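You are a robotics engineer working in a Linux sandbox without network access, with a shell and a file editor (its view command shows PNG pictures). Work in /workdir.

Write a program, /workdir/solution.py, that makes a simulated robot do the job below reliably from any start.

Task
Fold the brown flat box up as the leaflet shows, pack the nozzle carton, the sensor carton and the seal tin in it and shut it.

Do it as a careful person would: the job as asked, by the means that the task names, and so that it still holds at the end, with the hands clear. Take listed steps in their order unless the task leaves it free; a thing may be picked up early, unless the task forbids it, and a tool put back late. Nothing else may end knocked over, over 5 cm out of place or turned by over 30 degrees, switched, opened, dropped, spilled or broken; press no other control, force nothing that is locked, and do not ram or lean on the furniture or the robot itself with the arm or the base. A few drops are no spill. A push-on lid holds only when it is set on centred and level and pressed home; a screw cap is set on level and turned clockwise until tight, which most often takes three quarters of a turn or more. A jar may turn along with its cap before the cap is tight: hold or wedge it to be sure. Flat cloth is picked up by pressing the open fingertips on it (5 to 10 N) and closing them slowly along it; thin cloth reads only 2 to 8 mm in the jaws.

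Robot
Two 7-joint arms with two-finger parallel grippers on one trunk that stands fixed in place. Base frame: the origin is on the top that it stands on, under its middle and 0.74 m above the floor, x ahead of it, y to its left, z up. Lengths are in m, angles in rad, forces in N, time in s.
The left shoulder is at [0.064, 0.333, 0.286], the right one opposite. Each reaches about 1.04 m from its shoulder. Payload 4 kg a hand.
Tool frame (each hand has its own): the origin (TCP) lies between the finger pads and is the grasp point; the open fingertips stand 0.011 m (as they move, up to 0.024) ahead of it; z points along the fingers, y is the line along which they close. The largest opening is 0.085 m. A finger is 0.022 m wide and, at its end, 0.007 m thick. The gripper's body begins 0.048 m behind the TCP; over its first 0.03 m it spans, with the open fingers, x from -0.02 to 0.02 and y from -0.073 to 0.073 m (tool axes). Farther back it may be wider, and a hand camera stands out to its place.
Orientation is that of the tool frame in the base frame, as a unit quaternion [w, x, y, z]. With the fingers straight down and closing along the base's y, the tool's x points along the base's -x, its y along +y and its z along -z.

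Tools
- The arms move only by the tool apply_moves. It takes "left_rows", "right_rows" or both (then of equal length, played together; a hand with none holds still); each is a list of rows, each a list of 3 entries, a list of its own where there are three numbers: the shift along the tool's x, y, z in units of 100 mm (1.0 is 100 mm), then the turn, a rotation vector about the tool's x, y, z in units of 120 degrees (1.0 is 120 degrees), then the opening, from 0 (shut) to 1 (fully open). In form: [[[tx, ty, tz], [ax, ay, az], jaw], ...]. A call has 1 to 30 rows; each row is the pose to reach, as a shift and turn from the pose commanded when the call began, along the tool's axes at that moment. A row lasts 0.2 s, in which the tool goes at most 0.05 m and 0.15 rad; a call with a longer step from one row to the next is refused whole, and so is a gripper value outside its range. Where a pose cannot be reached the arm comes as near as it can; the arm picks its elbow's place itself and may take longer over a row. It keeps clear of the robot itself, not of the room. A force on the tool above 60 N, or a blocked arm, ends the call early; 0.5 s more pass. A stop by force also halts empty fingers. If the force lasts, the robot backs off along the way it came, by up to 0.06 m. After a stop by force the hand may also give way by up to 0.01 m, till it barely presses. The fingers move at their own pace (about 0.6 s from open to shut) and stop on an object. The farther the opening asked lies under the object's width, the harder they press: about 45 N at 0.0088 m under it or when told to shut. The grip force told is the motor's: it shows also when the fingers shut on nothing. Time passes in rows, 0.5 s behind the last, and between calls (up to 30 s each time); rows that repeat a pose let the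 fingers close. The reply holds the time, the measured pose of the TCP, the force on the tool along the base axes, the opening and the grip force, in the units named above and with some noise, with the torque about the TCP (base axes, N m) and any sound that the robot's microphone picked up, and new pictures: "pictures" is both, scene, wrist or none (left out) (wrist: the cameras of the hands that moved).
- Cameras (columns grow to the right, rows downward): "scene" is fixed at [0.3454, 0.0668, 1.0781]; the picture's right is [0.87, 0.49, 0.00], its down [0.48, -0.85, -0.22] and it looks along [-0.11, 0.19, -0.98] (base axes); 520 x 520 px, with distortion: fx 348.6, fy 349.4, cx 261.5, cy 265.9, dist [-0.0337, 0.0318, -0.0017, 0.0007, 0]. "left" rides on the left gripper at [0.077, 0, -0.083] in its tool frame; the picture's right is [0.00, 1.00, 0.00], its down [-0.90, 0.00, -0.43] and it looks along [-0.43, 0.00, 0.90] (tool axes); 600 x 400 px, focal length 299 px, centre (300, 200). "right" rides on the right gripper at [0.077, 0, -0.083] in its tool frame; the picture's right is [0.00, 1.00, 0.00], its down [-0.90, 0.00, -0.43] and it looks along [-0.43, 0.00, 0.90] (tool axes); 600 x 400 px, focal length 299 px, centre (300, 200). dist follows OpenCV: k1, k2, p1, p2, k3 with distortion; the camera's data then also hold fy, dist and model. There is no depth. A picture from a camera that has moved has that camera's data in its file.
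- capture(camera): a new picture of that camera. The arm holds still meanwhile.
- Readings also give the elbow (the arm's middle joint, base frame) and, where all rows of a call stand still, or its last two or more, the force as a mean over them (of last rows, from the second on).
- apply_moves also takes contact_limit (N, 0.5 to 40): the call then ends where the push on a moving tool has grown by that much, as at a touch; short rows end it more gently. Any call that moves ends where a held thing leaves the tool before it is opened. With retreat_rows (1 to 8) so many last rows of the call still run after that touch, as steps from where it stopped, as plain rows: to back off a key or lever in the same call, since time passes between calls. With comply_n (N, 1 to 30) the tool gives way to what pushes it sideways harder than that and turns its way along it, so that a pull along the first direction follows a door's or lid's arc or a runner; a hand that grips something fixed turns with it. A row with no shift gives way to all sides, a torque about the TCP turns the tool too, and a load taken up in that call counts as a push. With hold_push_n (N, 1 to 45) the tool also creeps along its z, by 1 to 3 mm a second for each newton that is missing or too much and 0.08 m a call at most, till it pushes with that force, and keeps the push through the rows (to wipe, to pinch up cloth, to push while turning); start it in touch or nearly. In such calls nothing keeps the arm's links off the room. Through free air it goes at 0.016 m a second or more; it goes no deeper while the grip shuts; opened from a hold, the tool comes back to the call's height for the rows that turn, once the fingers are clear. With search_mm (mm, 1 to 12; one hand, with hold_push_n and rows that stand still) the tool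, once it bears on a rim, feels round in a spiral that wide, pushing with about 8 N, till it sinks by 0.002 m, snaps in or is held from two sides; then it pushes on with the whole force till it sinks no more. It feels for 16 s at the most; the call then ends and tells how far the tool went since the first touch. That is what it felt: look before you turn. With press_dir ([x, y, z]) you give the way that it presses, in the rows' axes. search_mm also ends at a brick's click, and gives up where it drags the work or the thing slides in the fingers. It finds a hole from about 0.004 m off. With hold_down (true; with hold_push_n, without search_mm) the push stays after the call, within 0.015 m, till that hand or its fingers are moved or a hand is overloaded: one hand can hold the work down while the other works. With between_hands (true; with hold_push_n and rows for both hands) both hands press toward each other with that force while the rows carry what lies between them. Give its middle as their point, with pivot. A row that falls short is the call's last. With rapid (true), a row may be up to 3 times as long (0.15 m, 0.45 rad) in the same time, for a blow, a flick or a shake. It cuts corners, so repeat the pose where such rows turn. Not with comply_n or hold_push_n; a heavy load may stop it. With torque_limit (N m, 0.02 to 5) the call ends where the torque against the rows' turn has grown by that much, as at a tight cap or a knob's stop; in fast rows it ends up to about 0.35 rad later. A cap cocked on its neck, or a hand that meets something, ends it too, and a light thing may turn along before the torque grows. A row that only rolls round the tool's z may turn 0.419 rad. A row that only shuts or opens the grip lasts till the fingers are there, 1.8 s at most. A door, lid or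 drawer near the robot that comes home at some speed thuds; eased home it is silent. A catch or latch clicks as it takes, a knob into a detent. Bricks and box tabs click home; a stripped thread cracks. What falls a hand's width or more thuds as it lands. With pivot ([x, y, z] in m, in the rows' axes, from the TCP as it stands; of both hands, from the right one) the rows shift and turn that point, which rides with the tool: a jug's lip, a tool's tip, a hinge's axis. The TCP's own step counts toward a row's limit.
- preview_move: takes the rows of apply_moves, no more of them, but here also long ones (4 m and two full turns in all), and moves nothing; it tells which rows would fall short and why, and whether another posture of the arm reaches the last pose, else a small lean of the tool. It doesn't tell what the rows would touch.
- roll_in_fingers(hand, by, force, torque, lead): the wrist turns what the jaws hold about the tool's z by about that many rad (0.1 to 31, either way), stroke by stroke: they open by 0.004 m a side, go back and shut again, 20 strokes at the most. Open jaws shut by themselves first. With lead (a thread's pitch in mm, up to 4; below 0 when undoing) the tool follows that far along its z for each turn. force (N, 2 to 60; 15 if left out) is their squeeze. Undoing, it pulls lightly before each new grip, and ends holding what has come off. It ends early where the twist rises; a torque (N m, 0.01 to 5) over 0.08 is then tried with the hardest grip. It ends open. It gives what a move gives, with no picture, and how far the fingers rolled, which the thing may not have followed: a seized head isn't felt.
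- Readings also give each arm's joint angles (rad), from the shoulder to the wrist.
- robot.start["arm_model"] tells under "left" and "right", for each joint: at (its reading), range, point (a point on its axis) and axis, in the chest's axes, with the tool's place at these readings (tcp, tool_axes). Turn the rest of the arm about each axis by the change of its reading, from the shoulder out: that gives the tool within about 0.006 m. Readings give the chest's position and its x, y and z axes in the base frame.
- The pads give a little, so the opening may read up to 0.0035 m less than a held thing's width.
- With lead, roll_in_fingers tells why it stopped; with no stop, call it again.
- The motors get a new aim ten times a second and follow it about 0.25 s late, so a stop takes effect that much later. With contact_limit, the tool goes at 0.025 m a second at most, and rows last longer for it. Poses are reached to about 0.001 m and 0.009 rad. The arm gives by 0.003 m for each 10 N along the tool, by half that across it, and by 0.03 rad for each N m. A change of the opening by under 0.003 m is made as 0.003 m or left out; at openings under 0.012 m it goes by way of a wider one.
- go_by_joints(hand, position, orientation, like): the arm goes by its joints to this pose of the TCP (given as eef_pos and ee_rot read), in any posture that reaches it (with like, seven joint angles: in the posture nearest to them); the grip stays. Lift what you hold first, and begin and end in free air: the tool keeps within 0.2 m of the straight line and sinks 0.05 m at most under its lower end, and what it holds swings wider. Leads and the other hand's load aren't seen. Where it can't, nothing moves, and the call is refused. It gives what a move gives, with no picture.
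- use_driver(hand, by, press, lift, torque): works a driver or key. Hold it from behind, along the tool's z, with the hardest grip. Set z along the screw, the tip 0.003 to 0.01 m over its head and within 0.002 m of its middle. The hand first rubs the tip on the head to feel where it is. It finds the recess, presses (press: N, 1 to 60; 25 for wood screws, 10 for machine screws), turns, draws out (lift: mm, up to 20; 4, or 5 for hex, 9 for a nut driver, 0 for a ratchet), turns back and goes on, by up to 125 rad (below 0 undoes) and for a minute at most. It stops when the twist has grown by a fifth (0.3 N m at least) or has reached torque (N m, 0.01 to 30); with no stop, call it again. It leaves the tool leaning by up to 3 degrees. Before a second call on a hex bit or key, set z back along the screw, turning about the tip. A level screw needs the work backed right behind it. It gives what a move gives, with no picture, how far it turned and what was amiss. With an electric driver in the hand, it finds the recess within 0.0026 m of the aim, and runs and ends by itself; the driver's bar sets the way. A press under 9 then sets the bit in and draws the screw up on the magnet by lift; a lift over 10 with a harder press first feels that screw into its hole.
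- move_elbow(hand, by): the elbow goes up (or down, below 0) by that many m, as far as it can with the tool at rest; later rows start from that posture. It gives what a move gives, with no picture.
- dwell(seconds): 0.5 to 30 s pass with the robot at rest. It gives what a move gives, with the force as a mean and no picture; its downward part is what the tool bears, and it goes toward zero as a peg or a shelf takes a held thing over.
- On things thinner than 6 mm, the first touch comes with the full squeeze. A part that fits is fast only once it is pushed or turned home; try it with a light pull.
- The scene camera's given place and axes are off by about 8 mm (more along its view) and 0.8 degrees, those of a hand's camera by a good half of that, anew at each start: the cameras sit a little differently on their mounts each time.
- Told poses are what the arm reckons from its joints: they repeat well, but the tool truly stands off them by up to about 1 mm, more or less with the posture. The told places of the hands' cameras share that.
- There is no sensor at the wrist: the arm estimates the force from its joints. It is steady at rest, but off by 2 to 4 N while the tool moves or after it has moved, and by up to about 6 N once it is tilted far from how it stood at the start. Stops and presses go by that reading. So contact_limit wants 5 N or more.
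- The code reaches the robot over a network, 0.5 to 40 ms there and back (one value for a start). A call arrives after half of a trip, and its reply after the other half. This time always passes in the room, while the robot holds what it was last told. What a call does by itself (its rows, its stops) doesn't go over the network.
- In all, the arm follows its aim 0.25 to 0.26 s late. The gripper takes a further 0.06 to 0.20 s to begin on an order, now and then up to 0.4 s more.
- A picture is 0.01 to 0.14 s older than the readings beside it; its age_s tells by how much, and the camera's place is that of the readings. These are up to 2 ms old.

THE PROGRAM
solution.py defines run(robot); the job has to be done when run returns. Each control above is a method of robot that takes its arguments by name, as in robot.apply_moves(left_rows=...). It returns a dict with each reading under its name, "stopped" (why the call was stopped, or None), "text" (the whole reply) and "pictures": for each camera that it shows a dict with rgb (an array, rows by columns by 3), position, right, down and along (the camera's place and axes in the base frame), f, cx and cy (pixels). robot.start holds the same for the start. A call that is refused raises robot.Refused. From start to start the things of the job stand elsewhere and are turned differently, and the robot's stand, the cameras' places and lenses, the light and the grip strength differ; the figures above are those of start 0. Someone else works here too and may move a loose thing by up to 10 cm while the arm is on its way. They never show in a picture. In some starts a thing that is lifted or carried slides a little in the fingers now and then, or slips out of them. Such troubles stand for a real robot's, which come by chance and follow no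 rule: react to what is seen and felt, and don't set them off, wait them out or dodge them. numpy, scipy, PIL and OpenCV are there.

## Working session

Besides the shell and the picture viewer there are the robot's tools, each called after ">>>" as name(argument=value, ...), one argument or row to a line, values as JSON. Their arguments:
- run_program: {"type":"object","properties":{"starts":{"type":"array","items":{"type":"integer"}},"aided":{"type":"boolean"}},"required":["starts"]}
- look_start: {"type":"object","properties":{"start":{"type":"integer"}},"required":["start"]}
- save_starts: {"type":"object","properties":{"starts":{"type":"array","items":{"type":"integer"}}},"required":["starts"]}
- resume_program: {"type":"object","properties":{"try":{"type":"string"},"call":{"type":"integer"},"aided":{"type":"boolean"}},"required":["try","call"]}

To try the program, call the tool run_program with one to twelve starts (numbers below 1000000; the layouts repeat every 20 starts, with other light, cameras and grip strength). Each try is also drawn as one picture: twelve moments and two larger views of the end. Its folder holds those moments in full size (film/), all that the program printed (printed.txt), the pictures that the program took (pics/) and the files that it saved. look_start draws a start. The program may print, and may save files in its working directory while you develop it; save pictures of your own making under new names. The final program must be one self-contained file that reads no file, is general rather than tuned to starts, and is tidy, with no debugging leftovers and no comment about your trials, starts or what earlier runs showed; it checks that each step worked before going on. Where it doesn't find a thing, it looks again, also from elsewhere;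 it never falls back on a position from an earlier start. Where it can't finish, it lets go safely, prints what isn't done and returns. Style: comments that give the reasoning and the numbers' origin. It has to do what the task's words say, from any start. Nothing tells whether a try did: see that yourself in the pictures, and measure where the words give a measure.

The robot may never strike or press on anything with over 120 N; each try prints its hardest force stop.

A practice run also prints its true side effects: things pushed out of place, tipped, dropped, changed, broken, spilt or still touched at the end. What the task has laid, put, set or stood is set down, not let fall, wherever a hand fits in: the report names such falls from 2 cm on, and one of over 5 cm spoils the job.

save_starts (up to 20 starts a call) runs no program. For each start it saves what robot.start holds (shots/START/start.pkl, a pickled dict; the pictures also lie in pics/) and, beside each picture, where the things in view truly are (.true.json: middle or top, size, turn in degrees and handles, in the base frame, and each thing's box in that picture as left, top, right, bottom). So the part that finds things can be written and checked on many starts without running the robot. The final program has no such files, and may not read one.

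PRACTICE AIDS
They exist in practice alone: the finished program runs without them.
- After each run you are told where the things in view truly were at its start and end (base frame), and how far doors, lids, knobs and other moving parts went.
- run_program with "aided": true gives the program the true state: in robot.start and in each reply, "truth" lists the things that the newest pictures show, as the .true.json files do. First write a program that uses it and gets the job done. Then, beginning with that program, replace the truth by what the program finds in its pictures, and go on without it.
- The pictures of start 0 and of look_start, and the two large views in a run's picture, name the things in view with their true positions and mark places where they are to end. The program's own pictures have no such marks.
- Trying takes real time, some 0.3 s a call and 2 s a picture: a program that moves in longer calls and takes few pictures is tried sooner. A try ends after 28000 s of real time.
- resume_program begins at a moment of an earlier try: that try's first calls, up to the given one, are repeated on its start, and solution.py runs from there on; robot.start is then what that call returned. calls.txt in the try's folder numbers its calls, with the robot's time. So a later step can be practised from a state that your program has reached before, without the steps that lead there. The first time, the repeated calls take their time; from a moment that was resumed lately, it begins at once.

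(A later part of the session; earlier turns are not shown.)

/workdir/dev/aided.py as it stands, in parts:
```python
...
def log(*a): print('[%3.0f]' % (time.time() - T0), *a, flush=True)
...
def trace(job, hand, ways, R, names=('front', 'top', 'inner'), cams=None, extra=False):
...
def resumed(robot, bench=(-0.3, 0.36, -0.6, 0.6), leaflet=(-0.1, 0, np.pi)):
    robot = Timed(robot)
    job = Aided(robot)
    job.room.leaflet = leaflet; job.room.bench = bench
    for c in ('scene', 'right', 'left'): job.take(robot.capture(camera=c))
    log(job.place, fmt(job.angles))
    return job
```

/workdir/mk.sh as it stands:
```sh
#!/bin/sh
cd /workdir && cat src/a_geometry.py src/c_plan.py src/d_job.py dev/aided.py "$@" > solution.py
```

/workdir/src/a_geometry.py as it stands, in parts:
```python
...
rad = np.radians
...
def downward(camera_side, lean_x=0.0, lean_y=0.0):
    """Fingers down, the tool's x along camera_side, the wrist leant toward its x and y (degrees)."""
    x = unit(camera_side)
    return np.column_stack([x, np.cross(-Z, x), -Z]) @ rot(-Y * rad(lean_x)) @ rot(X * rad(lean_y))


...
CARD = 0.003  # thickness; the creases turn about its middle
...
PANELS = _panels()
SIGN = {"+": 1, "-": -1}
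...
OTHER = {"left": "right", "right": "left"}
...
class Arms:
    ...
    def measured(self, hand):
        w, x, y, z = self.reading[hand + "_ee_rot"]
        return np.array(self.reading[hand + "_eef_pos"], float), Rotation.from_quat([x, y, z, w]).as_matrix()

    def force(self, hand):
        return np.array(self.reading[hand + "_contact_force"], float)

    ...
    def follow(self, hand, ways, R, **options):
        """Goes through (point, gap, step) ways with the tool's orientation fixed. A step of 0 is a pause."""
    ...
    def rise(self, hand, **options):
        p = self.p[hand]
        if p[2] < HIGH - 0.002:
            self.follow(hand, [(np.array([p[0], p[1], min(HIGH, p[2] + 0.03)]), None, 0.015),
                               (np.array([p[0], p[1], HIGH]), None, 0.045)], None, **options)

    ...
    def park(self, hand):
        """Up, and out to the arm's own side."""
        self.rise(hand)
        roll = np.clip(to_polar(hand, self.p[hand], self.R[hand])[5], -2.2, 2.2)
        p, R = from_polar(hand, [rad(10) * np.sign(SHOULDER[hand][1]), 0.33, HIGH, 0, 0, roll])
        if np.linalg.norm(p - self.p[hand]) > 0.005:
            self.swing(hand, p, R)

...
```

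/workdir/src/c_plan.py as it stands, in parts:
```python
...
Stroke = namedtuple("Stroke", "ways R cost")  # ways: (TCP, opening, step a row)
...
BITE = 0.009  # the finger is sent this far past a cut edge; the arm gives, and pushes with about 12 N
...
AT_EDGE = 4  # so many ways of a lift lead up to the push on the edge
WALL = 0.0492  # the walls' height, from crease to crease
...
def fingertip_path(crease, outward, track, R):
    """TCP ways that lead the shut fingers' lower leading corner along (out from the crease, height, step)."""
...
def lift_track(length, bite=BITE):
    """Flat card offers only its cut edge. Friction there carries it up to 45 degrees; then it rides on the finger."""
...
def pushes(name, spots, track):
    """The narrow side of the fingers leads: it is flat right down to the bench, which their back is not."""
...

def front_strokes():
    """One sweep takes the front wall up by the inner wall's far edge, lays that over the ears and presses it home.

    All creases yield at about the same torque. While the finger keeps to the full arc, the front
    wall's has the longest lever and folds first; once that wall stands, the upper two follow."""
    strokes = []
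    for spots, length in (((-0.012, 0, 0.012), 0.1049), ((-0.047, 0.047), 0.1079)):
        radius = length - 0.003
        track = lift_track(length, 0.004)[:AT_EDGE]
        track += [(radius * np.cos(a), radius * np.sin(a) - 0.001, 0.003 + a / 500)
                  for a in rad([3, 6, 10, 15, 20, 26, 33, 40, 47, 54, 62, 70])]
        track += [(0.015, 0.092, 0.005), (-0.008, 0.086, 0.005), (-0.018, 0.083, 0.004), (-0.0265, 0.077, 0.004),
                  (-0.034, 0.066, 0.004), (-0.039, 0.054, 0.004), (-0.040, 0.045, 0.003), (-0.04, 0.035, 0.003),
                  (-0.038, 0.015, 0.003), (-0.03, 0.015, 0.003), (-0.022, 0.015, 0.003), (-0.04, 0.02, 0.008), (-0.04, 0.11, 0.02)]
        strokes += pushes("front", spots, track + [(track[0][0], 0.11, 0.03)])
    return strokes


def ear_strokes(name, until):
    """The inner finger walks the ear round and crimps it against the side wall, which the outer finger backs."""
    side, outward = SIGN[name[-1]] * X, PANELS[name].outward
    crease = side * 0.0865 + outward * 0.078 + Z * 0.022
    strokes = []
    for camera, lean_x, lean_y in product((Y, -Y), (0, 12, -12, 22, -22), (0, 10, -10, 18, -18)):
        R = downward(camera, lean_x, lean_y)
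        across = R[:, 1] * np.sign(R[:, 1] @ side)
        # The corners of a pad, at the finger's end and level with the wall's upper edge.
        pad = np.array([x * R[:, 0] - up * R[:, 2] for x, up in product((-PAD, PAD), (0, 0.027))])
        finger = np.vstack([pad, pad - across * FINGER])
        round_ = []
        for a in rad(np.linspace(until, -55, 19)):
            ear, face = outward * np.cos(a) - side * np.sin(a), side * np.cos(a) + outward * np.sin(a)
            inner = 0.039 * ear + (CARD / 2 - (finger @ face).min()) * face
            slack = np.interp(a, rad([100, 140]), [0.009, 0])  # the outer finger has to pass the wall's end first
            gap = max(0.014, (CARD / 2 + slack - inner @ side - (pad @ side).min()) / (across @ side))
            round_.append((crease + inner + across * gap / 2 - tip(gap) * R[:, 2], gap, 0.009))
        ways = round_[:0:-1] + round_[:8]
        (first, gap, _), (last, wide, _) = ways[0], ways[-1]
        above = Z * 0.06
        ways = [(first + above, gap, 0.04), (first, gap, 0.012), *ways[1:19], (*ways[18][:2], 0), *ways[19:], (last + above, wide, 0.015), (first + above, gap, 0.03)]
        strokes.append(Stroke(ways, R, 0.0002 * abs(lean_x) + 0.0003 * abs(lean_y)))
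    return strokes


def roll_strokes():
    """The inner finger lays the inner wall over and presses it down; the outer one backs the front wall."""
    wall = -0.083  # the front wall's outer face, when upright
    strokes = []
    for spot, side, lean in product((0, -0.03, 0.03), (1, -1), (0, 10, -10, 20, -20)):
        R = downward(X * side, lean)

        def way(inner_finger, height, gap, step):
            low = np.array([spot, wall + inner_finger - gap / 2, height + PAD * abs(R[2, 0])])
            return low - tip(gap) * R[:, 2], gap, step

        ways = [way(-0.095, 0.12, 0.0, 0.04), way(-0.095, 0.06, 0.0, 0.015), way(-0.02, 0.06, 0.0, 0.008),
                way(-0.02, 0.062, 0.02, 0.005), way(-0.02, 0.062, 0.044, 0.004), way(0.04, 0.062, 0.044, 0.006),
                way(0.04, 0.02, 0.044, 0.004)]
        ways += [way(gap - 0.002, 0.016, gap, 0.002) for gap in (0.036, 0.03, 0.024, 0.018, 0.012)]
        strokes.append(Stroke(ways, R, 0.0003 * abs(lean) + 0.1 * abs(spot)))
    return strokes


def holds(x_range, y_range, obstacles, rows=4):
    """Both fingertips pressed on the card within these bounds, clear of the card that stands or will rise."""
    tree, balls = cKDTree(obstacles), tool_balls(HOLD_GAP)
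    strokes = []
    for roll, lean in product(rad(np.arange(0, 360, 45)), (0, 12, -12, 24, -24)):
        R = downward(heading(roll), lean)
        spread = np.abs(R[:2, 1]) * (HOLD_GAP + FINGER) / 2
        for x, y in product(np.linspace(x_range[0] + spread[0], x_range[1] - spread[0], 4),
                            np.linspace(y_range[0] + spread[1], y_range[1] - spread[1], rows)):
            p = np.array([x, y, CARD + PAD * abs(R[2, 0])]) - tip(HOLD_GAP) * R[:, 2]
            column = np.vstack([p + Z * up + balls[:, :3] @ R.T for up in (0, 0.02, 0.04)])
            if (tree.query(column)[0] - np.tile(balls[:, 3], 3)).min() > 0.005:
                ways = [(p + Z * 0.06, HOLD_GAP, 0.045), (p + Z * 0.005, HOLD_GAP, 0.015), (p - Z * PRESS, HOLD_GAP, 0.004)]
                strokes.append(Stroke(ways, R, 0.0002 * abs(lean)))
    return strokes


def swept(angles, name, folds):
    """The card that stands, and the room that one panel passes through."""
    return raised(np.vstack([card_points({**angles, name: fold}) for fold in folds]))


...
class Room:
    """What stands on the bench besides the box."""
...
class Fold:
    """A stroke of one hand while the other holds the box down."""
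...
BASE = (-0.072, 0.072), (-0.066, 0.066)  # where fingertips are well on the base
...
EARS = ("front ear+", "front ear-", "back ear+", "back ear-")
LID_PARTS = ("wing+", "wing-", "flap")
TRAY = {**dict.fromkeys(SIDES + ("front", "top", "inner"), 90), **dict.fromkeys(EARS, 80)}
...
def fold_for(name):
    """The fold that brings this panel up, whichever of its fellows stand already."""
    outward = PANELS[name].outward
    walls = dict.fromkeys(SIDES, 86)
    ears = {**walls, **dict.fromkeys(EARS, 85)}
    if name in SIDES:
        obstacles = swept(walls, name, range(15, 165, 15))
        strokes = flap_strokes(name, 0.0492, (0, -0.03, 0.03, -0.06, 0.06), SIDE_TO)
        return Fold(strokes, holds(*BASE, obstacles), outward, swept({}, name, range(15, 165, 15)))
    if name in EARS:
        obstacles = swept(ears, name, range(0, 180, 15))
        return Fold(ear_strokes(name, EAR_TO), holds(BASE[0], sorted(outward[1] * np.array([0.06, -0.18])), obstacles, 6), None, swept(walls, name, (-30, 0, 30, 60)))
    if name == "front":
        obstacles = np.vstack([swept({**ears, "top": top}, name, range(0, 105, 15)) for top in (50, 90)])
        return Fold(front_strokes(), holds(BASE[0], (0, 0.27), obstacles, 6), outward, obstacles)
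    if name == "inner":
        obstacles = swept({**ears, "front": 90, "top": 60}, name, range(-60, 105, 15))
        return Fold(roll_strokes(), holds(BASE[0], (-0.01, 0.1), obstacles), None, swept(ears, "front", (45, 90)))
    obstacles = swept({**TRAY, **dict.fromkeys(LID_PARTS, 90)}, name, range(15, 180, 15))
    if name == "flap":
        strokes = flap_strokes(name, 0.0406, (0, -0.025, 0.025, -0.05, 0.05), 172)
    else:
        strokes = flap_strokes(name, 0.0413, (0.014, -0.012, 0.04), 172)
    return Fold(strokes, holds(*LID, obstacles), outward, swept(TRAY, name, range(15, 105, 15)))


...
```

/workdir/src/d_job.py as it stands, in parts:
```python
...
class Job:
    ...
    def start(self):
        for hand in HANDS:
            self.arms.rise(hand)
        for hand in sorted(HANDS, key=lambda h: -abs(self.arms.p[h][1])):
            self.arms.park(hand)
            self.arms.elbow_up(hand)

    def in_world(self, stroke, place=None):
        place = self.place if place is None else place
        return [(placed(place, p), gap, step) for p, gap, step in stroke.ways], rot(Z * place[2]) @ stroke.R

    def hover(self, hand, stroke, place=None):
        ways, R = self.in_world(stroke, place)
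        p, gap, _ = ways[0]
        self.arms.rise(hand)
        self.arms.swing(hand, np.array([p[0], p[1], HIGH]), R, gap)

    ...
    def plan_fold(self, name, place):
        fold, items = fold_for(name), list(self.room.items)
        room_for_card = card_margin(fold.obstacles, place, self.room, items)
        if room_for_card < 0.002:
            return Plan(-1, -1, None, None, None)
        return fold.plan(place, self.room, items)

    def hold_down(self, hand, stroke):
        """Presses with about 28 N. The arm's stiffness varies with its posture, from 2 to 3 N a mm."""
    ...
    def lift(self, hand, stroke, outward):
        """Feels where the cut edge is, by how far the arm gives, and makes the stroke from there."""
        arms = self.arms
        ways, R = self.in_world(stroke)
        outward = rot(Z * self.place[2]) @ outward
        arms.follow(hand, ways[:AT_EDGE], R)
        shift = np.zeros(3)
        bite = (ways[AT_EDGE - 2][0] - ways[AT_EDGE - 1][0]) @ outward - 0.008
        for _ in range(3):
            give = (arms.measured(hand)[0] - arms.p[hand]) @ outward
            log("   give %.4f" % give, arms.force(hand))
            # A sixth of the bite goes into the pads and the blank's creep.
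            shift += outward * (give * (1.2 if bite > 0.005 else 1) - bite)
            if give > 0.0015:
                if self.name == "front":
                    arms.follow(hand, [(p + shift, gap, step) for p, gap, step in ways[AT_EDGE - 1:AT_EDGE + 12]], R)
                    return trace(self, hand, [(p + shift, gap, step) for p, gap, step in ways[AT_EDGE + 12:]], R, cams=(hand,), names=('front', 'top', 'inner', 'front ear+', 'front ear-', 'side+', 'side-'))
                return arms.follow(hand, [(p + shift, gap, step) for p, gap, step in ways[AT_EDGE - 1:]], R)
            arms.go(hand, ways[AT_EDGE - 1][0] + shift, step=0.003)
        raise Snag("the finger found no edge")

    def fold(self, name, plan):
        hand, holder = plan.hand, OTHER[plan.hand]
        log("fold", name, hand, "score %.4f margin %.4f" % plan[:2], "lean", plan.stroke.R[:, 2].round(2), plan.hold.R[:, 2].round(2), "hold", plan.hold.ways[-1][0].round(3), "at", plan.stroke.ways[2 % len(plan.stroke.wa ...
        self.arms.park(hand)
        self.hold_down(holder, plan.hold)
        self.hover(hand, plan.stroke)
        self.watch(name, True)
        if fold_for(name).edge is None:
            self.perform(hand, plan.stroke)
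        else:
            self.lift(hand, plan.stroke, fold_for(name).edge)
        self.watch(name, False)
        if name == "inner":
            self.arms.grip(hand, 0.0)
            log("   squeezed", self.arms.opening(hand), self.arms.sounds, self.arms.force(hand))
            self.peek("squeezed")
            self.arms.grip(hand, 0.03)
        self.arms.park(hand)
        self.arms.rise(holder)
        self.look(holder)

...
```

```bash
cd /workdir; cut -c1-200 runs/028_start2/printed.txt
```

```text
[ 12]    look #8 t=15 [ 0.2183 -0.082  -0.0785]  
[ 13] fold side- left score 0.0024 margin 0.0114 lean [ 0.  0. -1.] [-0.29  0.29 -0.91] hold [ 0.022 -0.02   0.014] at [-0.155 -0.06   0.023]
[ 26]    hold force [-2.1  2.4 32.8] -1.1 give 0.0099
[ 47]    give 0.0081 [-12.2  -0.7  -0.4]
[ 63]    pause #17 [-0.0681 -0.0593  0.0446] give [-0.0036  0.001   0.0066] [-8.   6.2 13.9] 0.0 
[ 66]    peek #20  back_ear-=-25 front_ear-=-25 side-=146
[ 68]    pause #21 [-0.0658 -0.0592  0.0408] give [-0.0049  0.002   0.0093] [-8.7  8.7 20.5] 0.0 
[ 70]    peek #24  back_ear-=-54 front_ear-=-54 side-=154
[ 72]    pause #25 [-0.064  -0.0592  0.0373] give [-0.0044  0.0027  0.0086] [-9.9  9.8 21.8] 0.0 
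[ 75]    peek #28  back_ear-=-76 front_ear-=-73 side-=160
[ 90]    !! #32 stopped in row 3 (right hand): the held thing left the tool; the commanded pose is now the measured one
[ 98]    look #35 t=69 [ 0.2207 -0.0822 -0.0691] back_ear-=-36 front_ear-=-36 side-=86 
[167] slide [ 0.221 -0.082 -0.069] -> [ 0.255 -0.075  0.   ] left 0.02
[208]    look #44 t=120 [ 0.2537 -0.0754 -0.0067] back_ear-=-36 front_ear-=-36 side-=86 
[208] fold side+ left score 0.0171 margin 0.0200 lean [ 0.  0. -1.] [ 0.21 -0.   -0.98] hold [-0.028  0.011  0.013] at [0.155 0.    0.023]
[222]    hold force [-1.3 -2.  36.7] -0.3 give 0.0094
[236]    give 0.0077 [10.3 -0.4 -0.7]
[248]    pause #52 [0.0686 0.0013 0.0461] give [0.0046 0.0013 0.0081] [ 4.2  3.2 13.1] 0.0 
[250]    pause #53 [0.0657 0.0011 0.0412] give [0.0062 0.0023 0.0112] [ 5.9  4.7 19.4] 0.0 
[252]    pause #54 [0.064  0.001  0.0377] give [0.0062 0.0033 0.0109] [ 5.6  6.5 22. ] 0.0 
[266]    !! #58 stopped in row 3 (right hand): the held thing left the tool; the commanded pose is now the measured one
[274]    look #61 t=170 [ 0.2532 -0.0756 -0.0056] back_ear+=-37 back_ear-=-36 front_ear+=-37 front_ear-=-35 side+=86 side-=86 
[274] fold front ear+ right score 0.0200 margin 0.0200 lean [ 0.  0. -1.] [ 0.  0. -1.] hold [-0.072  0.146  0.011] at [ 0.13  -0.097  0.046]
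[282]    hold force [-2.3  1.4 33.6] -2.0 give 0.0101
[302]    pause #67 [ 0.0803 -0.042   0.0468] give [ 0.0002 -0.0005  0.0005] [ 0.1 -1.6 -1.1] 0.0161 
[315]    !! #71 stopped in row 4 (left hand): the held thing left the tool; the commanded pose is now the measured one
[320]    look #74 t=208 [ 0.2532 -0.0756 -0.0056] back_ear+=-37 back_ear-=-36 front_ear+=85 front_ear-=-35 side+=85 side-=86 
[320] fold back ear- left score 0.0200 margin 0.0200 lean [ 0.  0. -1.] [ 0.  0. -1.] hold [ 0.072 -0.146  0.011] at [-0.13   0.097  0.046]
[328]    hold force [-3.4 -1.2 29.5] -0.7 give 0.0099
[349]    pause #80 [-0.0801  0.0413  0.0469] give [ 0.     -0.0001  0.0006] [-0.8 -1.2 -0.9] 0.0163 
[363]    !! #84 stopped in row 4 (right hand): the held thing left the tool; the commanded pose is now the measured one
[368]    look #87 t=248 [ 0.2533 -0.0754 -0.0074] back_ear+=-37 back_ear-=86 front_ear+=85 front_ear-=-35 side+=85 side-=84 
[368] fold back ear+ left score 0.0176 margin 0.0200 lean [ 0.  0. -1.] [-0.15  0.15 -0.98] hold [ 0.051 -0.159  0.013] at [0.13  0.097 0.046]
[374]    hold force [-2.8  2.2 28.1] -1.0 give 0.0097
[392]    pause #92 [0.0796 0.0421 0.0462] give [-0.0005  0.0007 -0.0001] [ 0.3 -1.4 -0.4] 0.0163 
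[407]    !! #96 stopped in row 3 (right hand): the held thing left the tool; the commanded pose is now the measured one
[412]    look #99 t=285 [ 0.2519 -0.0762 -0.0001] back_ear+=88 back_ear-=86 front_ear+=85 front_ear-=-35 side+=84 side-=84 
[413] fold front ear- right score 0.0140 margin 0.0184 lean [ 0.   -0.37 -0.93] [ 0.  0. -1.] hold [0.072 0.146 0.011] at [-0.13  -0.088  0.045]
[422]    hold force [-2.9  1.5 17.9] -1.1 give 0.0100
[448]    pause #106 [-0.0787 -0.0327  0.0449] give [0.0003 0.0004 0.0004] [ 0.5 -1.5  0.1] 0.0184 
[468]    !! #110 stopped in row 3 (left hand): the held thing left the tool; the commanded pose is now the measured one
[472]    look #113 t=322 [ 0.2533 -0.0764  0.0066] back_ear+=88 back_ear-=86 front_ear+=85 front_ear-=85 side+=84 side-=83 
[472] fold front right score 0.0154 margin 0.0200 lean [-0.17  0.   -0.98] [ 0.  0. -1.] hold [0.048 0.157 0.011] at [ 0.051 -0.208  0.023]
[480]    hold force [-2.2  3.6 23.4] -2.1 give 0.0097
[494]    give 0.0018 [-0.9 -5.7  3.6]
[512]   #121 [ 0.0505 -0.1053  0.1175] give [-0.7  0.   0.6] [-0.2 -1.4 -1. ] 0.0 front=9 top=-1 inner=-1 front ear+=85 front ear-=84 side+=84 side-=? 
[516]   #123 [ 0.05   -0.0825  0.111 ] give [-1.2 -0.2  0.1] [ 0.1 -1.4 -0.7] 0.0 front=9 top=-1 inner=-1 front ear+=85 front ear-=84 side+=84 side-=? 
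[519]   #125 [ 0.0509 -0.0728  0.1084] give [-0.2 -0.5  0.5] [-0.3 -2.5 -0.2] 0.0 front=9 top=-1 inner=-1 front ear+=85 front ear-=84 side+=84 side-=? 
[523]   #127 [ 0.0507 -0.0638  0.1019] give [-0.5  0.   0. ] [ 0.1 -1.3  0.4] 0.0 front=9 top=-1 inner=-1 front ear+=85 front ear-=84 side+=84 side-=? 
[527]   #129 [ 0.0507 -0.0565  0.0919] give [-0.4 -0.2  1. ] [-1.2 -1.4  0.7] 0.0 front=9 top=-1 inner=-1 front ear+=85 front ear-=84 side+=84 side-=? 
[529]   #131 [ 0.0507 -0.0518  0.0792] give [-0.5 -0.5  0.3] [-0.6 -1.4  0.9] 0.0 front=9 top=-1 inner=-1 front ear+=85 front ear-=84 side+=84 side-=? 
[532]   #133 [ 0.0507 -0.0508  0.0703] give [-0.5 -0.5  0.4] [ 0.6 -0.8  0.5] 0.0 front=9 top=-1 inner=-1 front ear+=85 front ear-=84 side+=84 side-=83 
[535]   #135 [ 0.0507 -0.0508  0.0601] give [-0.5 -0.5  0.2] [-0.4 -0.9  1.4] 0.0 front=9 top=-1 inner=-1 front ear+=85 front ear-=84 side+=84 side-=83 
[539]   #137 [ 0.0506 -0.0525  0.0401] give [-0.6 -0.2  0.2] [-0.5 -0.8  0.9] 0.0 front=9 top=-1 inner=-1 front ear+=85 front ear-=84 side+=84 side-=83 
[542]   #139 [ 0.0508 -0.0608  0.0405] give [-0.4 -0.5  0.6] [ 0.8  1.4 -0.8] 0.0 front=9 top=-1 inner=-1 front ear+=85 front ear-=84 side+=84 side-=83 
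[545]   #141 [ 0.0512 -0.0684  0.0403] give [-0.  -0.1  0.4] [-0.2  2.  -0.3] 0.0 front=9 top=-1 inner=-1 front ear+=85 front ear-=84 side+=84 side-=? 
[548]   #143 [ 0.0508 -0.0509  0.0455] give [-0.4 -0.6  0.6] [ 0.3 -2.2 -0.7] 0.0 front=9 top=-1 inner=-1 front ear+=85 front ear-=84 side+=84 side-=83 
[552]   #145 [ 0.0503 -0.0505  0.1358] give [-0.9 -0.2  0.9] [-0.3  0.  -2.5] 0.0 front=9 top=-1 inner=? front ear+=85 front ear-=84 side+=84 side-=? 
[556]   #147 [ 0.0501 -0.2068  0.135 ] give [-1.1 -0.6  0.1] [-0.1  0.9 -0.8] 0.0 front=? top=-1 inner=-1 front ear+=85 front ear-=? side+=84 side-=? 
[565]    !! #150 stopped in row 4 (left hand): the held thing left the tool; the commanded pose is now the measured one
[571]    look #153 t=371 [ 0.2534 -0.0765  0.0059] back_ear+=88 back_ear-=86 front=9 front_ear+=85 front_ear-=84 side+=84 side-=83 
```

```bash
cd /workdir && cat > dev/t12.py <<'E'
def run(robot):
    job = resumed(robot); arms = job.arms
    plan = job.plan_fold('front', job.place); hand = plan.hand
    arms.park(hand); job.hold_down(OTHER[hand], plan.hold); job.hover(hand, plan.stroke)
    R = plan.stroke.R
    def ways(track): return job.in_world(Stroke(fingertip_path(PANELS['front'].crease + X * 0.047, -Y, track, R), R, 0))
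    names = ('front', 'top', 'inner', 'front ear+', 'front ear-', 'side+', 'side-')
    def lift(track, n, tr):
        w, RW = ways(track)
        arms.follow(hand, w[:n], RW)
        give = -(arms.measured(hand)[0] - arms.p[hand])[1]; log('give', give, arms.force(hand))
        shift = -Y * (1.2 * give - BITE)
        w = [(p + shift, g, s) for p, g, s in w[n - 1:]]
        if tr: trace(job, hand, w, RW, names=names[:3])
        else: arms.follow(hand, w, RW)
    lift([(o + WALL, h, s) for o, h, s in lift_track(0.0587)], 4, False)
    trace(job, hand, *ways([(0.074, 0.038, 0.005), (0.06, 0.036, 0.005), (0.075, 0.02, 0.006), (0.075, -0.0015, 0.005)]), names=names[:3])
    lift([(0.06, -0.0015, 0.004)] + lift_track(WALL + CARD / 2)[3:], 2, True)
    track = [(0.0255, 0.036, 0.005), (0.012, 0.037, 0.005), (0.001, 0.04, 0.005), (0, 0.056, 0.004), (-0.015, 0.075, 0.004), (-0.027, 0.072, 0.004), (-0.035, 0.062, 0.004), (-0.039, 0.054, 0.004),
             (-0.040, 0.045, 0.003), (-0.04, 0.035, 0.003), (-0.038, 0.015, 0.003), (-0.03, 0.015, 0.003), (-0.022, 0.015, 0.003), (-0.04, 0.02, 0.008), (-0.04, 0.11, 0.02)]
    trace(job, hand, *ways(track), names=names)
E
./mk.sh dev/t12.py
```

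```text
(no output)
```

>>> resume_program(
  try="runs/028_start2",
  call=112,
  aided=true,
)

```text
start 2: the program ran to its end; ended at 381 s after 63 calls; force stops 0; side effects: kit box back is still touched; kit box lid is still touched; picture: runs/029_start2/film.png
truly, at the start (base frame, m): brown flat box middle [0.218, -0.082, 0.002], turned -4.0 degrees; nozzle carton middle [0.22, -0.401, 0.01], turned 21.0 degrees; brown flat box inside top [0.218, -0.08, 0.003], turned -4.0 degrees; seal tin middle [0.001, -0.168, 0.01], turned 114.0 degrees; brown flat box right front ear middle [0.321, -0.198, 0.002], turned to -0.0 degrees (shut 90.0, open 0.0); brown flat box right back ear middle [0.337, 0.015, 0.002], turned to 0.0 degrees (shut 90.0, open 0.0); brown flat box right lid wing middle [0.335, 0.12, 0.002], turned to 0.0 degrees (shut 90.0, open 0.0); brown flat box right side middle [0.329, -0.091, 0.002], turned to 0.0 degrees (shut 90.0, open 0.0); brown flat box inner wall middle [0.206, -0.243, 0.002], turned to 0.0 degrees (shut 90.0, open 0.0); brown flat box wall top middle [0.208, -0.216, 0.002], turned to -0.0 degrees (shut 90.0, open 0.0); brown flat box front wall middle [0.21, -0.188, 0.002], turned to -0.0 degrees (shut 90.0, open 0.0); brown flat box back wall middle [0.227, 0.024, 0.002], turned to -0.0 degrees (shut 90.0, open 0.0); brown flat box lid middle [0.234, 0.125, 0.002], turned to 0.0 degrees (shut 90.0, open 0.0)
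truly, at the end (base frame, m): brown flat box middle [0.252, -0.073, 0.002], turned 0.0 degrees; nozzle carton middle [0.22, -0.401, 0.01], turned 21.0 degrees; brown flat box inside top [0.252, -0.071, 0.003], turned 0.0 degrees; sensor carton middle [0.19, 0.428, 0.01], turned -68.0 degrees; seal tin middle [0.001, -0.168, 0.01], turned 114.0 degrees; brown flat box back wall middle [0.252, 0.033, 0.002], turned to -0.1 degrees (shut 90.0, open 0.0); brown flat box lid middle [0.252, 0.134, 0.001], turned to 0.1 degrees (shut 90.0, open 0.0); brown flat box right lid wing middle [0.353, 0.137, 0.002], turned to 0.5 degrees (shut 90.0, open 0.0); brown flat box right back ear middle [0.314, 0.006, 0.029], turned to 87.7 degrees (shut 90.0, open 0.0); brown flat box right front ear middle [0.313, -0.159, 0.029], turned to 74.9 degrees (shut 90.0, open 0.0); brown flat box right side middle [0.341, -0.073, 0.026], turned to 83.5 degrees (shut 90.0, open 0.0); brown flat box left back ear middle [0.19, 0.007, 0.029], turned to 86.4 degrees (shut 90.0, open 0.0); brown flat box inner wall middle [0.252, -0.218, 0.025], turned to 68.2 degrees (shut 90.0, open 0.0); brown flat box front wall middle [0.252, -0.179, 0.002], turned to 0.4 degrees (shut 90.0, open 0.0); brown flat box left front ear middle [0.191, -0.154, 0.029], turned to 84.5 degrees (shut 90.0, open 0.0); brown flat box lid flap middle [0.252, 0.231, 0.002], turned to 0.1 degrees (shut 90.0, open 0.0)
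truly, parts that move: brown flat box right front ear turns from 90 (shut) to 0 (open) degrees: -0 at the start, -77.5 to 164.5 on the way, 74.9 at the end; brown flat box right back ear turns from 90 (shut) to 0 (open) degrees: 0 at the start, -77.5 to 165.1 on the way, 87.7 at the end; brown flat box right lid wing turns from 90 (shut) to 0 (open) degrees: 0 at the start, 0 to 0.5 on the way, 0.5 at the end; brown flat box right side turns from 90 (shut) to 0 (open) degrees: 0 at the start, 0 to 160.9 on the way, 83.5 at the end; brown flat box inner wall turns from 90 (shut) to 0 (open) degrees: 0 at the start, -0.1 to 127.9 on the way, 68.2 at the end; brown flat box wall top turns from 90 (shut) to 0 (open) degrees: -0 at the start, -0.4 to 15.5 on the way, 2.4 at the end; brown flat box front wall turns from 90 (shut) to 0 (open) degrees: -0 at the start, -0.9 to 9.7 on the way, 0.4 at the end; brown flat box back wall turns from 90 (shut) to 0 (open) degrees: -0 at the start, -0.1 to 0.2 on the way, -0.1 at the end
 0.0 front=10 top=12 inner=104 
[586]   #31 [ 0.0499 -0.1319  0.053 ] give [-1.2 -2.3 -0.5] [ 0.3 -6.3 -0.5] 0.0 front=10 top=12 inner=107 
[589]   #33 [ 0.0504 -0.1276  0.0579] give [-0.8 -2.  -0.3] [-0.7 -5.4 -0.5] 0.0 front=10 top=12 inner=108 
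[591]   #35 [ 0.0508 -0.1196  0.0601] give [-0.3 -1.6 -0.8] [-0.6 -4.5 -0.2] 0.0 front=8 top=11 inner=117 front ear+=85 front ear-=84 side+=84 side-=? 
[595]   #37 [ 0.0511 -0.1054  0.0616] give [-0.  -0.9 -0.3] [ 0.1 -5.1 -1.2] 0.0 front=8 top=11 inner=128 front ear+=85 front ear-=84 side+=84 side-=? 
[598]   #39 [ 0.051  -0.0933  0.0653] give [-0.2  0.2  0.4] [-0.5 -2.4  1.1] 0.0 front=1 top=8 inner=123 front ear+=85 front ear-=84 side+=84 side-=? 
[602]   #41 [ 0.0516 -0.0929  0.0807] give [ 0.4 -0.4 -0.2] [ 0.4 -0.2 -2.1] 0.0 front=0 top=2 inner=68 front ear+=85 front ear-=84 side+=84 side-=? 
[606]   #43 [ 0.051  -0.078   0.0994] give [-0.2 -0.5 -0.5] [-0.9 -1.3 -1.3] 0.0 front=0 top=2 inner=68 front ear+=85 front ear-=84 side+=84 side-=? 
[609]   #45 [ 0.0513 -0.0654  0.0967] give [ 0.1  0.1 -0.2] [-1.  -2.7 -0.6] 0.0 front=0 top=2 inner=68 front ear+=85 front ear-=84 side+=84 side-=? 
[612]   #47 [ 0.0509 -0.0579  0.0867] give [-0.2 -0.4 -0.2] [ 0.6 -1.7  0.5] 0.0 front=0 top=2 inner=68 front ear+=85 front ear-=84 side+=84 side-=? 
[615]   #49 [ 0.0508 -0.0537  0.0781] give [-0.4 -0.2 -0.8] [ 0.5 -0.2  1.6] 0.0 front=0 top=2 inner=68 front ear+=85 front ear-=84 side+=84 side-=? 
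[619]   #51 [ 0.0512 -0.0522  0.0693] give [-0.   0.3 -0.6] [ 0.2 -0.2  1.4] 0.0 front=0 top=2 inner=68 front ear+=85 front ear-=84 side+=84 side-=? 
[622]   #53 [ 0.0512 -0.0526  0.0595] give [-0.  -0.1 -0.4] [-0.7 -0.2  1.1] 0.0 front=0 top=2 inner=68 front ear+=85 front ear-=84 side+=84 side-=? 
[626]   #55 [ 0.0508 -0.0549  0.0393] give [-0.3 -0.4 -0.6] [0.2 0.2 1.1] 0.0 front=0 top=2 inner=68 front ear+=85 front ear-=84 side+=84 side-=? 
[628]   #57 [ 0.0507 -0.0623  0.0394] give [-0.5  0.2 -0.5] [ 0.8  1.6 -0.1] 0.0 front=0 top=2 inner=68 front ear+=85 front ear-=84 side+=84 side-=? 
[632]   #59 [ 0.0512 -0.0709  0.0396] give [ 0.1 -0.4 -0.3] [-1.   0.5 -0.9] 0.0 front=0 top=2 inner=68 front ear+=75 front ear-=84 side+=84 side-=? 
[635]   #61 [ 0.0511 -0.0523  0.0445] give [-0.1  0.2 -0.4] [ 0.8 -2.2 -0.7] 0.0 front=0 top=2 inner=68 front ear+=75 front ear-=84 side+=84 side-=? 
[638]   #63 [ 0.0509 -0.0528  0.1348] give [-0.3 -0.3 -0.1] [ 0.3 -0.6 -1.5] 0.0 front=0 top=? inner=68 front ear+=75 front ear-=84 side+=84 side-=?
```

```bash
cd /workdir; cut -c1-200 runs/029_start2/printed.txt | head -24
```

```text
[492] [ 0.2533 -0.0764  0.0066] back_ear+=88 back_ear-=86 front_ear+=85 front_ear-=85 side+=84 side-=83
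[507]    hold force [-0.9  3.1 25. ] -0.3 give 0.0098
[523] give 0.005797879858406574 [  1.1 -16.9   4.4]
[542]   #10 [ 0.0505 -0.1716  0.0676] give [-0.7 -5.1  4.7] [ -1.3 -16.6  15.2] 0.0 front=0 top=8 inner=51 
[546]   #12 [ 0.0512 -0.1548  0.0712] give [ 0.  -2.3 10.3] [ 0.2 -3.1  3.4] 0.0 front=1 top=8 inner=74 
[551]   #14 [ 0.0512 -0.1677  0.0445] give [ 0.  -0.2 -0.4] [ 0.4 -0.9  0.8] 0.0 front=3 top=7 inner=55 
[555]   #16 [ 0.0518 -0.1721  0.0306] give [ 0.6 -4.6  7.2] [  0.8 -13.3  23.1] 0.0 front=0 top=0 inner=60 
[561] give 0.011796650984883666 [ -0.3 -32.   42.9]
[565]   #19 [ 0.0526 -0.1465  0.0377] give [ 1.6 -7.1 14.3] [  0.4 -22.2  42.2] 0.0 front=-1 top=0 inner=92 
[569]   #21 [ 0.0526 -0.1464  0.0378] give [ 1.6 -7.3  9.1] [  0.5 -20.   26.2] 0.0 front=-1 top=0 inner=92 
[574]   #23 [ 0.0526 -0.146   0.0381] give [ 1.6 -7.6  4.6] [  1.7 -21.6  14.8] 0.0 front=-1 top=1 inner=91 
[578]   #25 [ 0.0514 -0.1423  0.0394] give [ 0.3 -5.   1.3] [ 1.7 -8.6  2.3] 0.0 front=0 top=12 inner=95 
[581]   #27 [ 0.0517 -0.1387  0.0434] give [ 0.6 -3.2  0. ] [ 1.  -9.8 -0.6] 0.0 front=5 top=12 inner=102 
[583]   #29 [ 0.0511 -0.1361  0.0483] give [ 0.  -3.1 -0. ] [ 0.7 -9.  -1.1] 0.0 front=10 top=12 inner=104 
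[586]   #31 [ 0.0499 -0.1319  0.053 ] give [-1.2 -2.3 -0.5] [ 0.3 -6.3 -0.5] 0.0 front=10 top=12 inner=107 
[589]   #33 [ 0.0504 -0.1276  0.0579] give [-0.8 -2.  -0.3] [-0.7 -5.4 -0.5] 0.0 front=10 top=12 inner=108 
[591]   #35 [ 0.0508 -0.1196  0.0601] give [-0.3 -1.6 -0.8] [-0.6 -4.5 -0.2] 0.0 front=8 top=11 inner=117 front ear+=85 front ear-=84 side+=84 side-=? 
[595]   #37 [ 0.0511 -0.1054  0.0616] give [-0.  -0.9 -0.3] [ 0.1 -5.1 -1.2] 0.0 front=8 top=11 inner=128 front ear+=85 front ear-=84 side+=84 side-=? 
[598]   #39 [ 0.051  -0.0933  0.0653] give [-0.2  0.2  0.4] [-0.5 -2.4  1.1] 0.0 front=1 top=8 inner=123 front ear+=85 front ear-=84 side+=84 side-=? 
[602]   #41 [ 0.0516 -0.0929  0.0807] give [ 0.4 -0.4 -0.2] [ 0.4 -0.2 -2.1] 0.0 front=0 top=2 inner=68 front ear+=85 front ear-=84 side+=84 side-=? 
[606]   #43 [ 0.051  -0.078   0.0994] give [-0.2 -0.5 -0.5] [-0.9 -1.3 -1.3] 0.0 front=0 top=2 inner=68 front ear+=85 front ear-=84 side+=84 side-=? 
[609]   #45 [ 0.0513 -0.0654  0.0967] give [ 0.1  0.1 -0.2] [-1.  -2.7 -0.6] 0.0 front=0 top=2 inner=68 front ear+=85 front ear-=84 side+=84 side-=? 
[612]   #47 [ 0.0509 -0.0579  0.0867] give [-0.2 -0.4 -0.2] [ 0.6 -1.7  0.5] 0.0 front=0 top=2 inner=68 front ear+=85 front ear-=84 side+=84 side-=? 
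[615]   #49 [ 0.0508 -0.0537  0.0781] give [-0.4 -0.2 -0.8] [ 0.5 -0.2  1.6] 0.0 front=0 top=2 inner=68 front ear+=85 front ear-=84 side+=84 side-=? 
```

```bash
cd /workdir && python3 - <<'E'
s=open('src/c_plan.py').read()
a=s.index("def front_strokes():"); b=s.index("def ear_strokes")
s=s[:a]+'''def front_strokes(side):
    """A push on the far edge would buckle the creases beyond the front wall, so it is lifted by its own side edge."""
    strokes = []
    for camera, lean in product((1, -1), (0, 10, -10, 20, -20)):
        R = downward(X * camera, 0, lean)
        ways = fingertip_path(np.array([0, -0.1195, 0]), side * X, lift_track(0.0877, 0.007)[:AT_EDGE], R)
        start, at_edge = ways[0][0], ways[-1][0]
        ways += [(at_edge + 0.038 * np.array([0, 1 - np.cos(a), np.sin(a)]), 0.0, 0.0017 + a / 600)
                 for a in rad([6, 12, 20, 30, 40, 50, 60, 66, 56, 46, 36])]
        ways += [(ways[-1][0] + side * X * 0.015, 0.0, 0.006), (start, 0.0, 0.03)]
        strokes.append(Stroke(ways, R, 0.0003 * abs(lean)))
    return strokes


def roll_strokes():
    """One sweep stands the front wall up, lays the inner wall over the ears and presses it home.

    All creases yield at about the same torque. The front wall's has the longest lever and folds
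    first, as long as the finger rises faster than the far edge; once it stands, the upper two follow."""
    track = [(0.114, 0.11, 0.045), (0.114, 0.02, 0.02), (0.098, 0.021, 0.005), (0.0884, 0.043, 0.005), (0.0757, 0.061, 0.005),
             (0.061, 0.074, 0.005), (0.045, 0.085, 0.005), (0.027, 0.089, 0.005), (0.01, 0.089, 0.005), (-0.008, 0.086, 0.005),
             (-0.018, 0.083, 0.004), (-0.0265, 0.077, 0.004), (-0.034, 0.066, 0.004), (-0.039, 0.054, 0.004),
             (-0.040, 0.045, 0.003), (-0.04, 0.035, 0.003), (-0.038, 0.015, 0.003), (-0.03, 0.015, 0.003),
             (-0.022, 0.015, 0.003), (-0.04, 0.02, 0.008), (-0.04, 0.11, 0.02), (0.114, 0.11, 0.04)]
    return pushes("front", (0, -0.047, 0.047), track)


'''+s[b:]
a=s.index("def roll_strokes():\n    \"\"\"The inner finger lays"); b=s.index("def holds(")
s=s[:a]+s[b:]
a=s.index('    if name == "front":'); b=s.index('    obstacles = swept({**TRAY')
s=s[:a]+'''    if name in FRONT_EDGES:
        obstacles = swept(ears, "front", range(15, 75, 10))
        return Fold(front_strokes(SIGN[name[-1]]), holds(*BASE, obstacles, 5), SIGN[name[-1]] * X, obstacles)
    if name == "inner":
        obstacles = np.vstack([swept(ears, "front", range(30, 105, 15)), swept({**ears, "front": 90}, "top", range(30, 180, 30))])
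        return Fold(roll_strokes(), holds(BASE[0], (0, 0.27), obstacles, 6), None, obstacles)
'''+s[b:]
s=s.replace('''    outward = PANELS[name].outward
    walls =''','''    outward = PANELS[name].outward if name in PANELS else None
    walls =''')
s=s.replace('LID_PARTS = (','FRONT_EDGES = ("front+", "front-")\nLID_PARTS = (')
open('src/c_plan.py','w').write(s)
s=open('src/d_job.py').read()
a=s.index('            # A sixth of the bite'); b=s.index("                return arms.follow(hand, [(p + shift")
s=s[:a]+'''            # A sixth of the bite goes into the pads and the blank's creep.
            shift += outward * (1.2 * give - bite)
            if give > 0.003:
                if self.name in FRONT_EDGES:
                    return trace(self, hand, [(p + shift, gap, step) for p, gap, step in ways[AT_EDGE - 1:]], R)
'''+s[b:]
s=s.replace('''        if fold_for(name).edge is None:
            self.perform''','''        if name == "inner":
            trace(self, hand, *self.in_world(plan.stroke), names=('front', 'top', 'inner', 'front ear+', 'front ear-', 'side+', 'side-'))
        elif fold_for(name).edge is None:
            self.perform''')
a=s.index('        if name == "inner":\n            self.arms.grip'); b=s.index("        self.arms.park(hand)\n        self.arms.rise(holder)")
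s=s[:a]+s[b:]
open('src/d_job.py','w').write(s)
E
cat > /tmp/g.py <<'E'
exec(open('/workdir/src/a_geometry.py').read()+open('/workdir/src/c_plan.py').read())
np.set_printoptions(precision=3,suppress=True,linewidth=200)
room=Room(); room.leaflet=(-0.1,0,np.pi); room.bench=(-0.3,0.36,-0.6,0.6)
room.items={'nozzle carton':[0.22,-0.401,0.3665],'seal tin':[0.001,-0.168,1.99],'sensor carton':[0.19,0.428,-1.19]}
for place in ([0.2533,-0.0764,0],[0.22,0,0],[0.16,-0.05,0],[0.18,0.05,0]):
  for n in FRONT_EDGES+('inner',):
    p=fold_for(n).plan(np.array(place),room,list(room.items))
    print(place,n,p.hand,round(p.score,4),round(p.margin,4), *( (p.stroke.R[:,0],p.stroke.R[:,2],p.hold.R[:,0],p.hold.R[:,2],p.hold.ways[-1][0]) if p.hand else ()))
E
python3 /tmp/g.py
cat > dev/t12.py <<'E'
def run(robot):
    job = resumed(robot); arms = job.arms
    plans = {n: job.plan_fold(n, job.place) for n in FRONT_EDGES}
    n = max(plans, key=lambda n: plans[n].score)
    job.fold(n, plans[n])
    job.fold('inner', job.plan_fold('inner', job.place))
E
./mk.sh dev/t12.py
```

```text
[0.2533, -0.0764, 0] front+ right 0.0003 0.02 [1. 0. 0.] [ 0.  0. -1.] [-0.    -0.914  0.407] [-0.    -0.407 -0.914] [-0.013 -0.058  0.014]
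[0.2533, -0.0764, 0] front- left -0.0288 0.001 [-1.  0.  0.] [ 0.    -0.174 -0.985] [-0.692  0.692  0.208] [-0.147  0.147 -0.978] [ 0.019 -0.045  0.013]
[0.2533, -0.0764, 0] inner right 0.0156 0.02 [ 0. -1.  0.] [-0.174  0.    -0.985] [1. 0. 0.] [ 0.  0. -1.] [-0.024  0.074  0.011]
[0.22, 0, 0] front+ right 0.0003 0.02 [1. 0. 0.] [ 0.  0. -1.] [-0.    -0.914  0.407] [-0.    -0.407 -0.914] [-0.013 -0.058  0.014]
[0.22, 0, 0] front- right -0.0111 0.0009 [-1.  0.  0.] [ 0.    -0.174 -0.985] [ 0.     0.978 -0.208] [-0.    -0.208 -0.978] [ 0.013 -0.062  0.013]
[0.22, 0, 0] inner right 0.0156 0.02 [0. 1. 0.] [-0.174  0.    -0.985] [1. 0. 0.] [ 0.  0. -1.] [0.072 0.155 0.011]
[0.16, -0.05, 0] front+ right -0.0103 0.0095 [1. 0. 0.] [ 0.  0. -1.] [-0.    -0.914  0.407] [-0.    -0.407 -0.914] [-0.013 -0.058  0.014]
[0.16, -0.05, 0] front- left -0.0279 0.0019 [-1.  0.  0.] [ 0.    -0.174 -0.985] [-0.692  0.692  0.208] [-0.147  0.147 -0.978] [ 0.019 -0.045  0.013]
[0.16, -0.05, 0] inner right 0.0082 0.0156 [ 0. -1.  0.] [-0.342  0.    -0.94 ] [1. 0. 0.] [ 0.  0. -1.] [-0.024  0.074  0.011]
[0.18, 0.05, 0] front+ right -0.0112 0.02 [1. 0. 0.] [ 0.  0. -1.] [0.692 0.692 0.208] [ 0.147  0.147 -0.978] [-0.019 -0.045  0.013]
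[0.18, 0.05, 0] front- right -0.0145 0.0052 [1. 0. 0.] [ 0.  0. -1.] [ 0.     0.914 -0.407] [-0.    -0.407 -0.914] [ 0.013 -0.058  0.014]
[0.18, 0.05, 0] inner right 0.0132 0.02 [0. 1. 0.] [-0.174  0.    -0.985] [ 0.978  0.    -0.208] [-0.208  0.    -0.978] [0.076 0.155 0.013]
```

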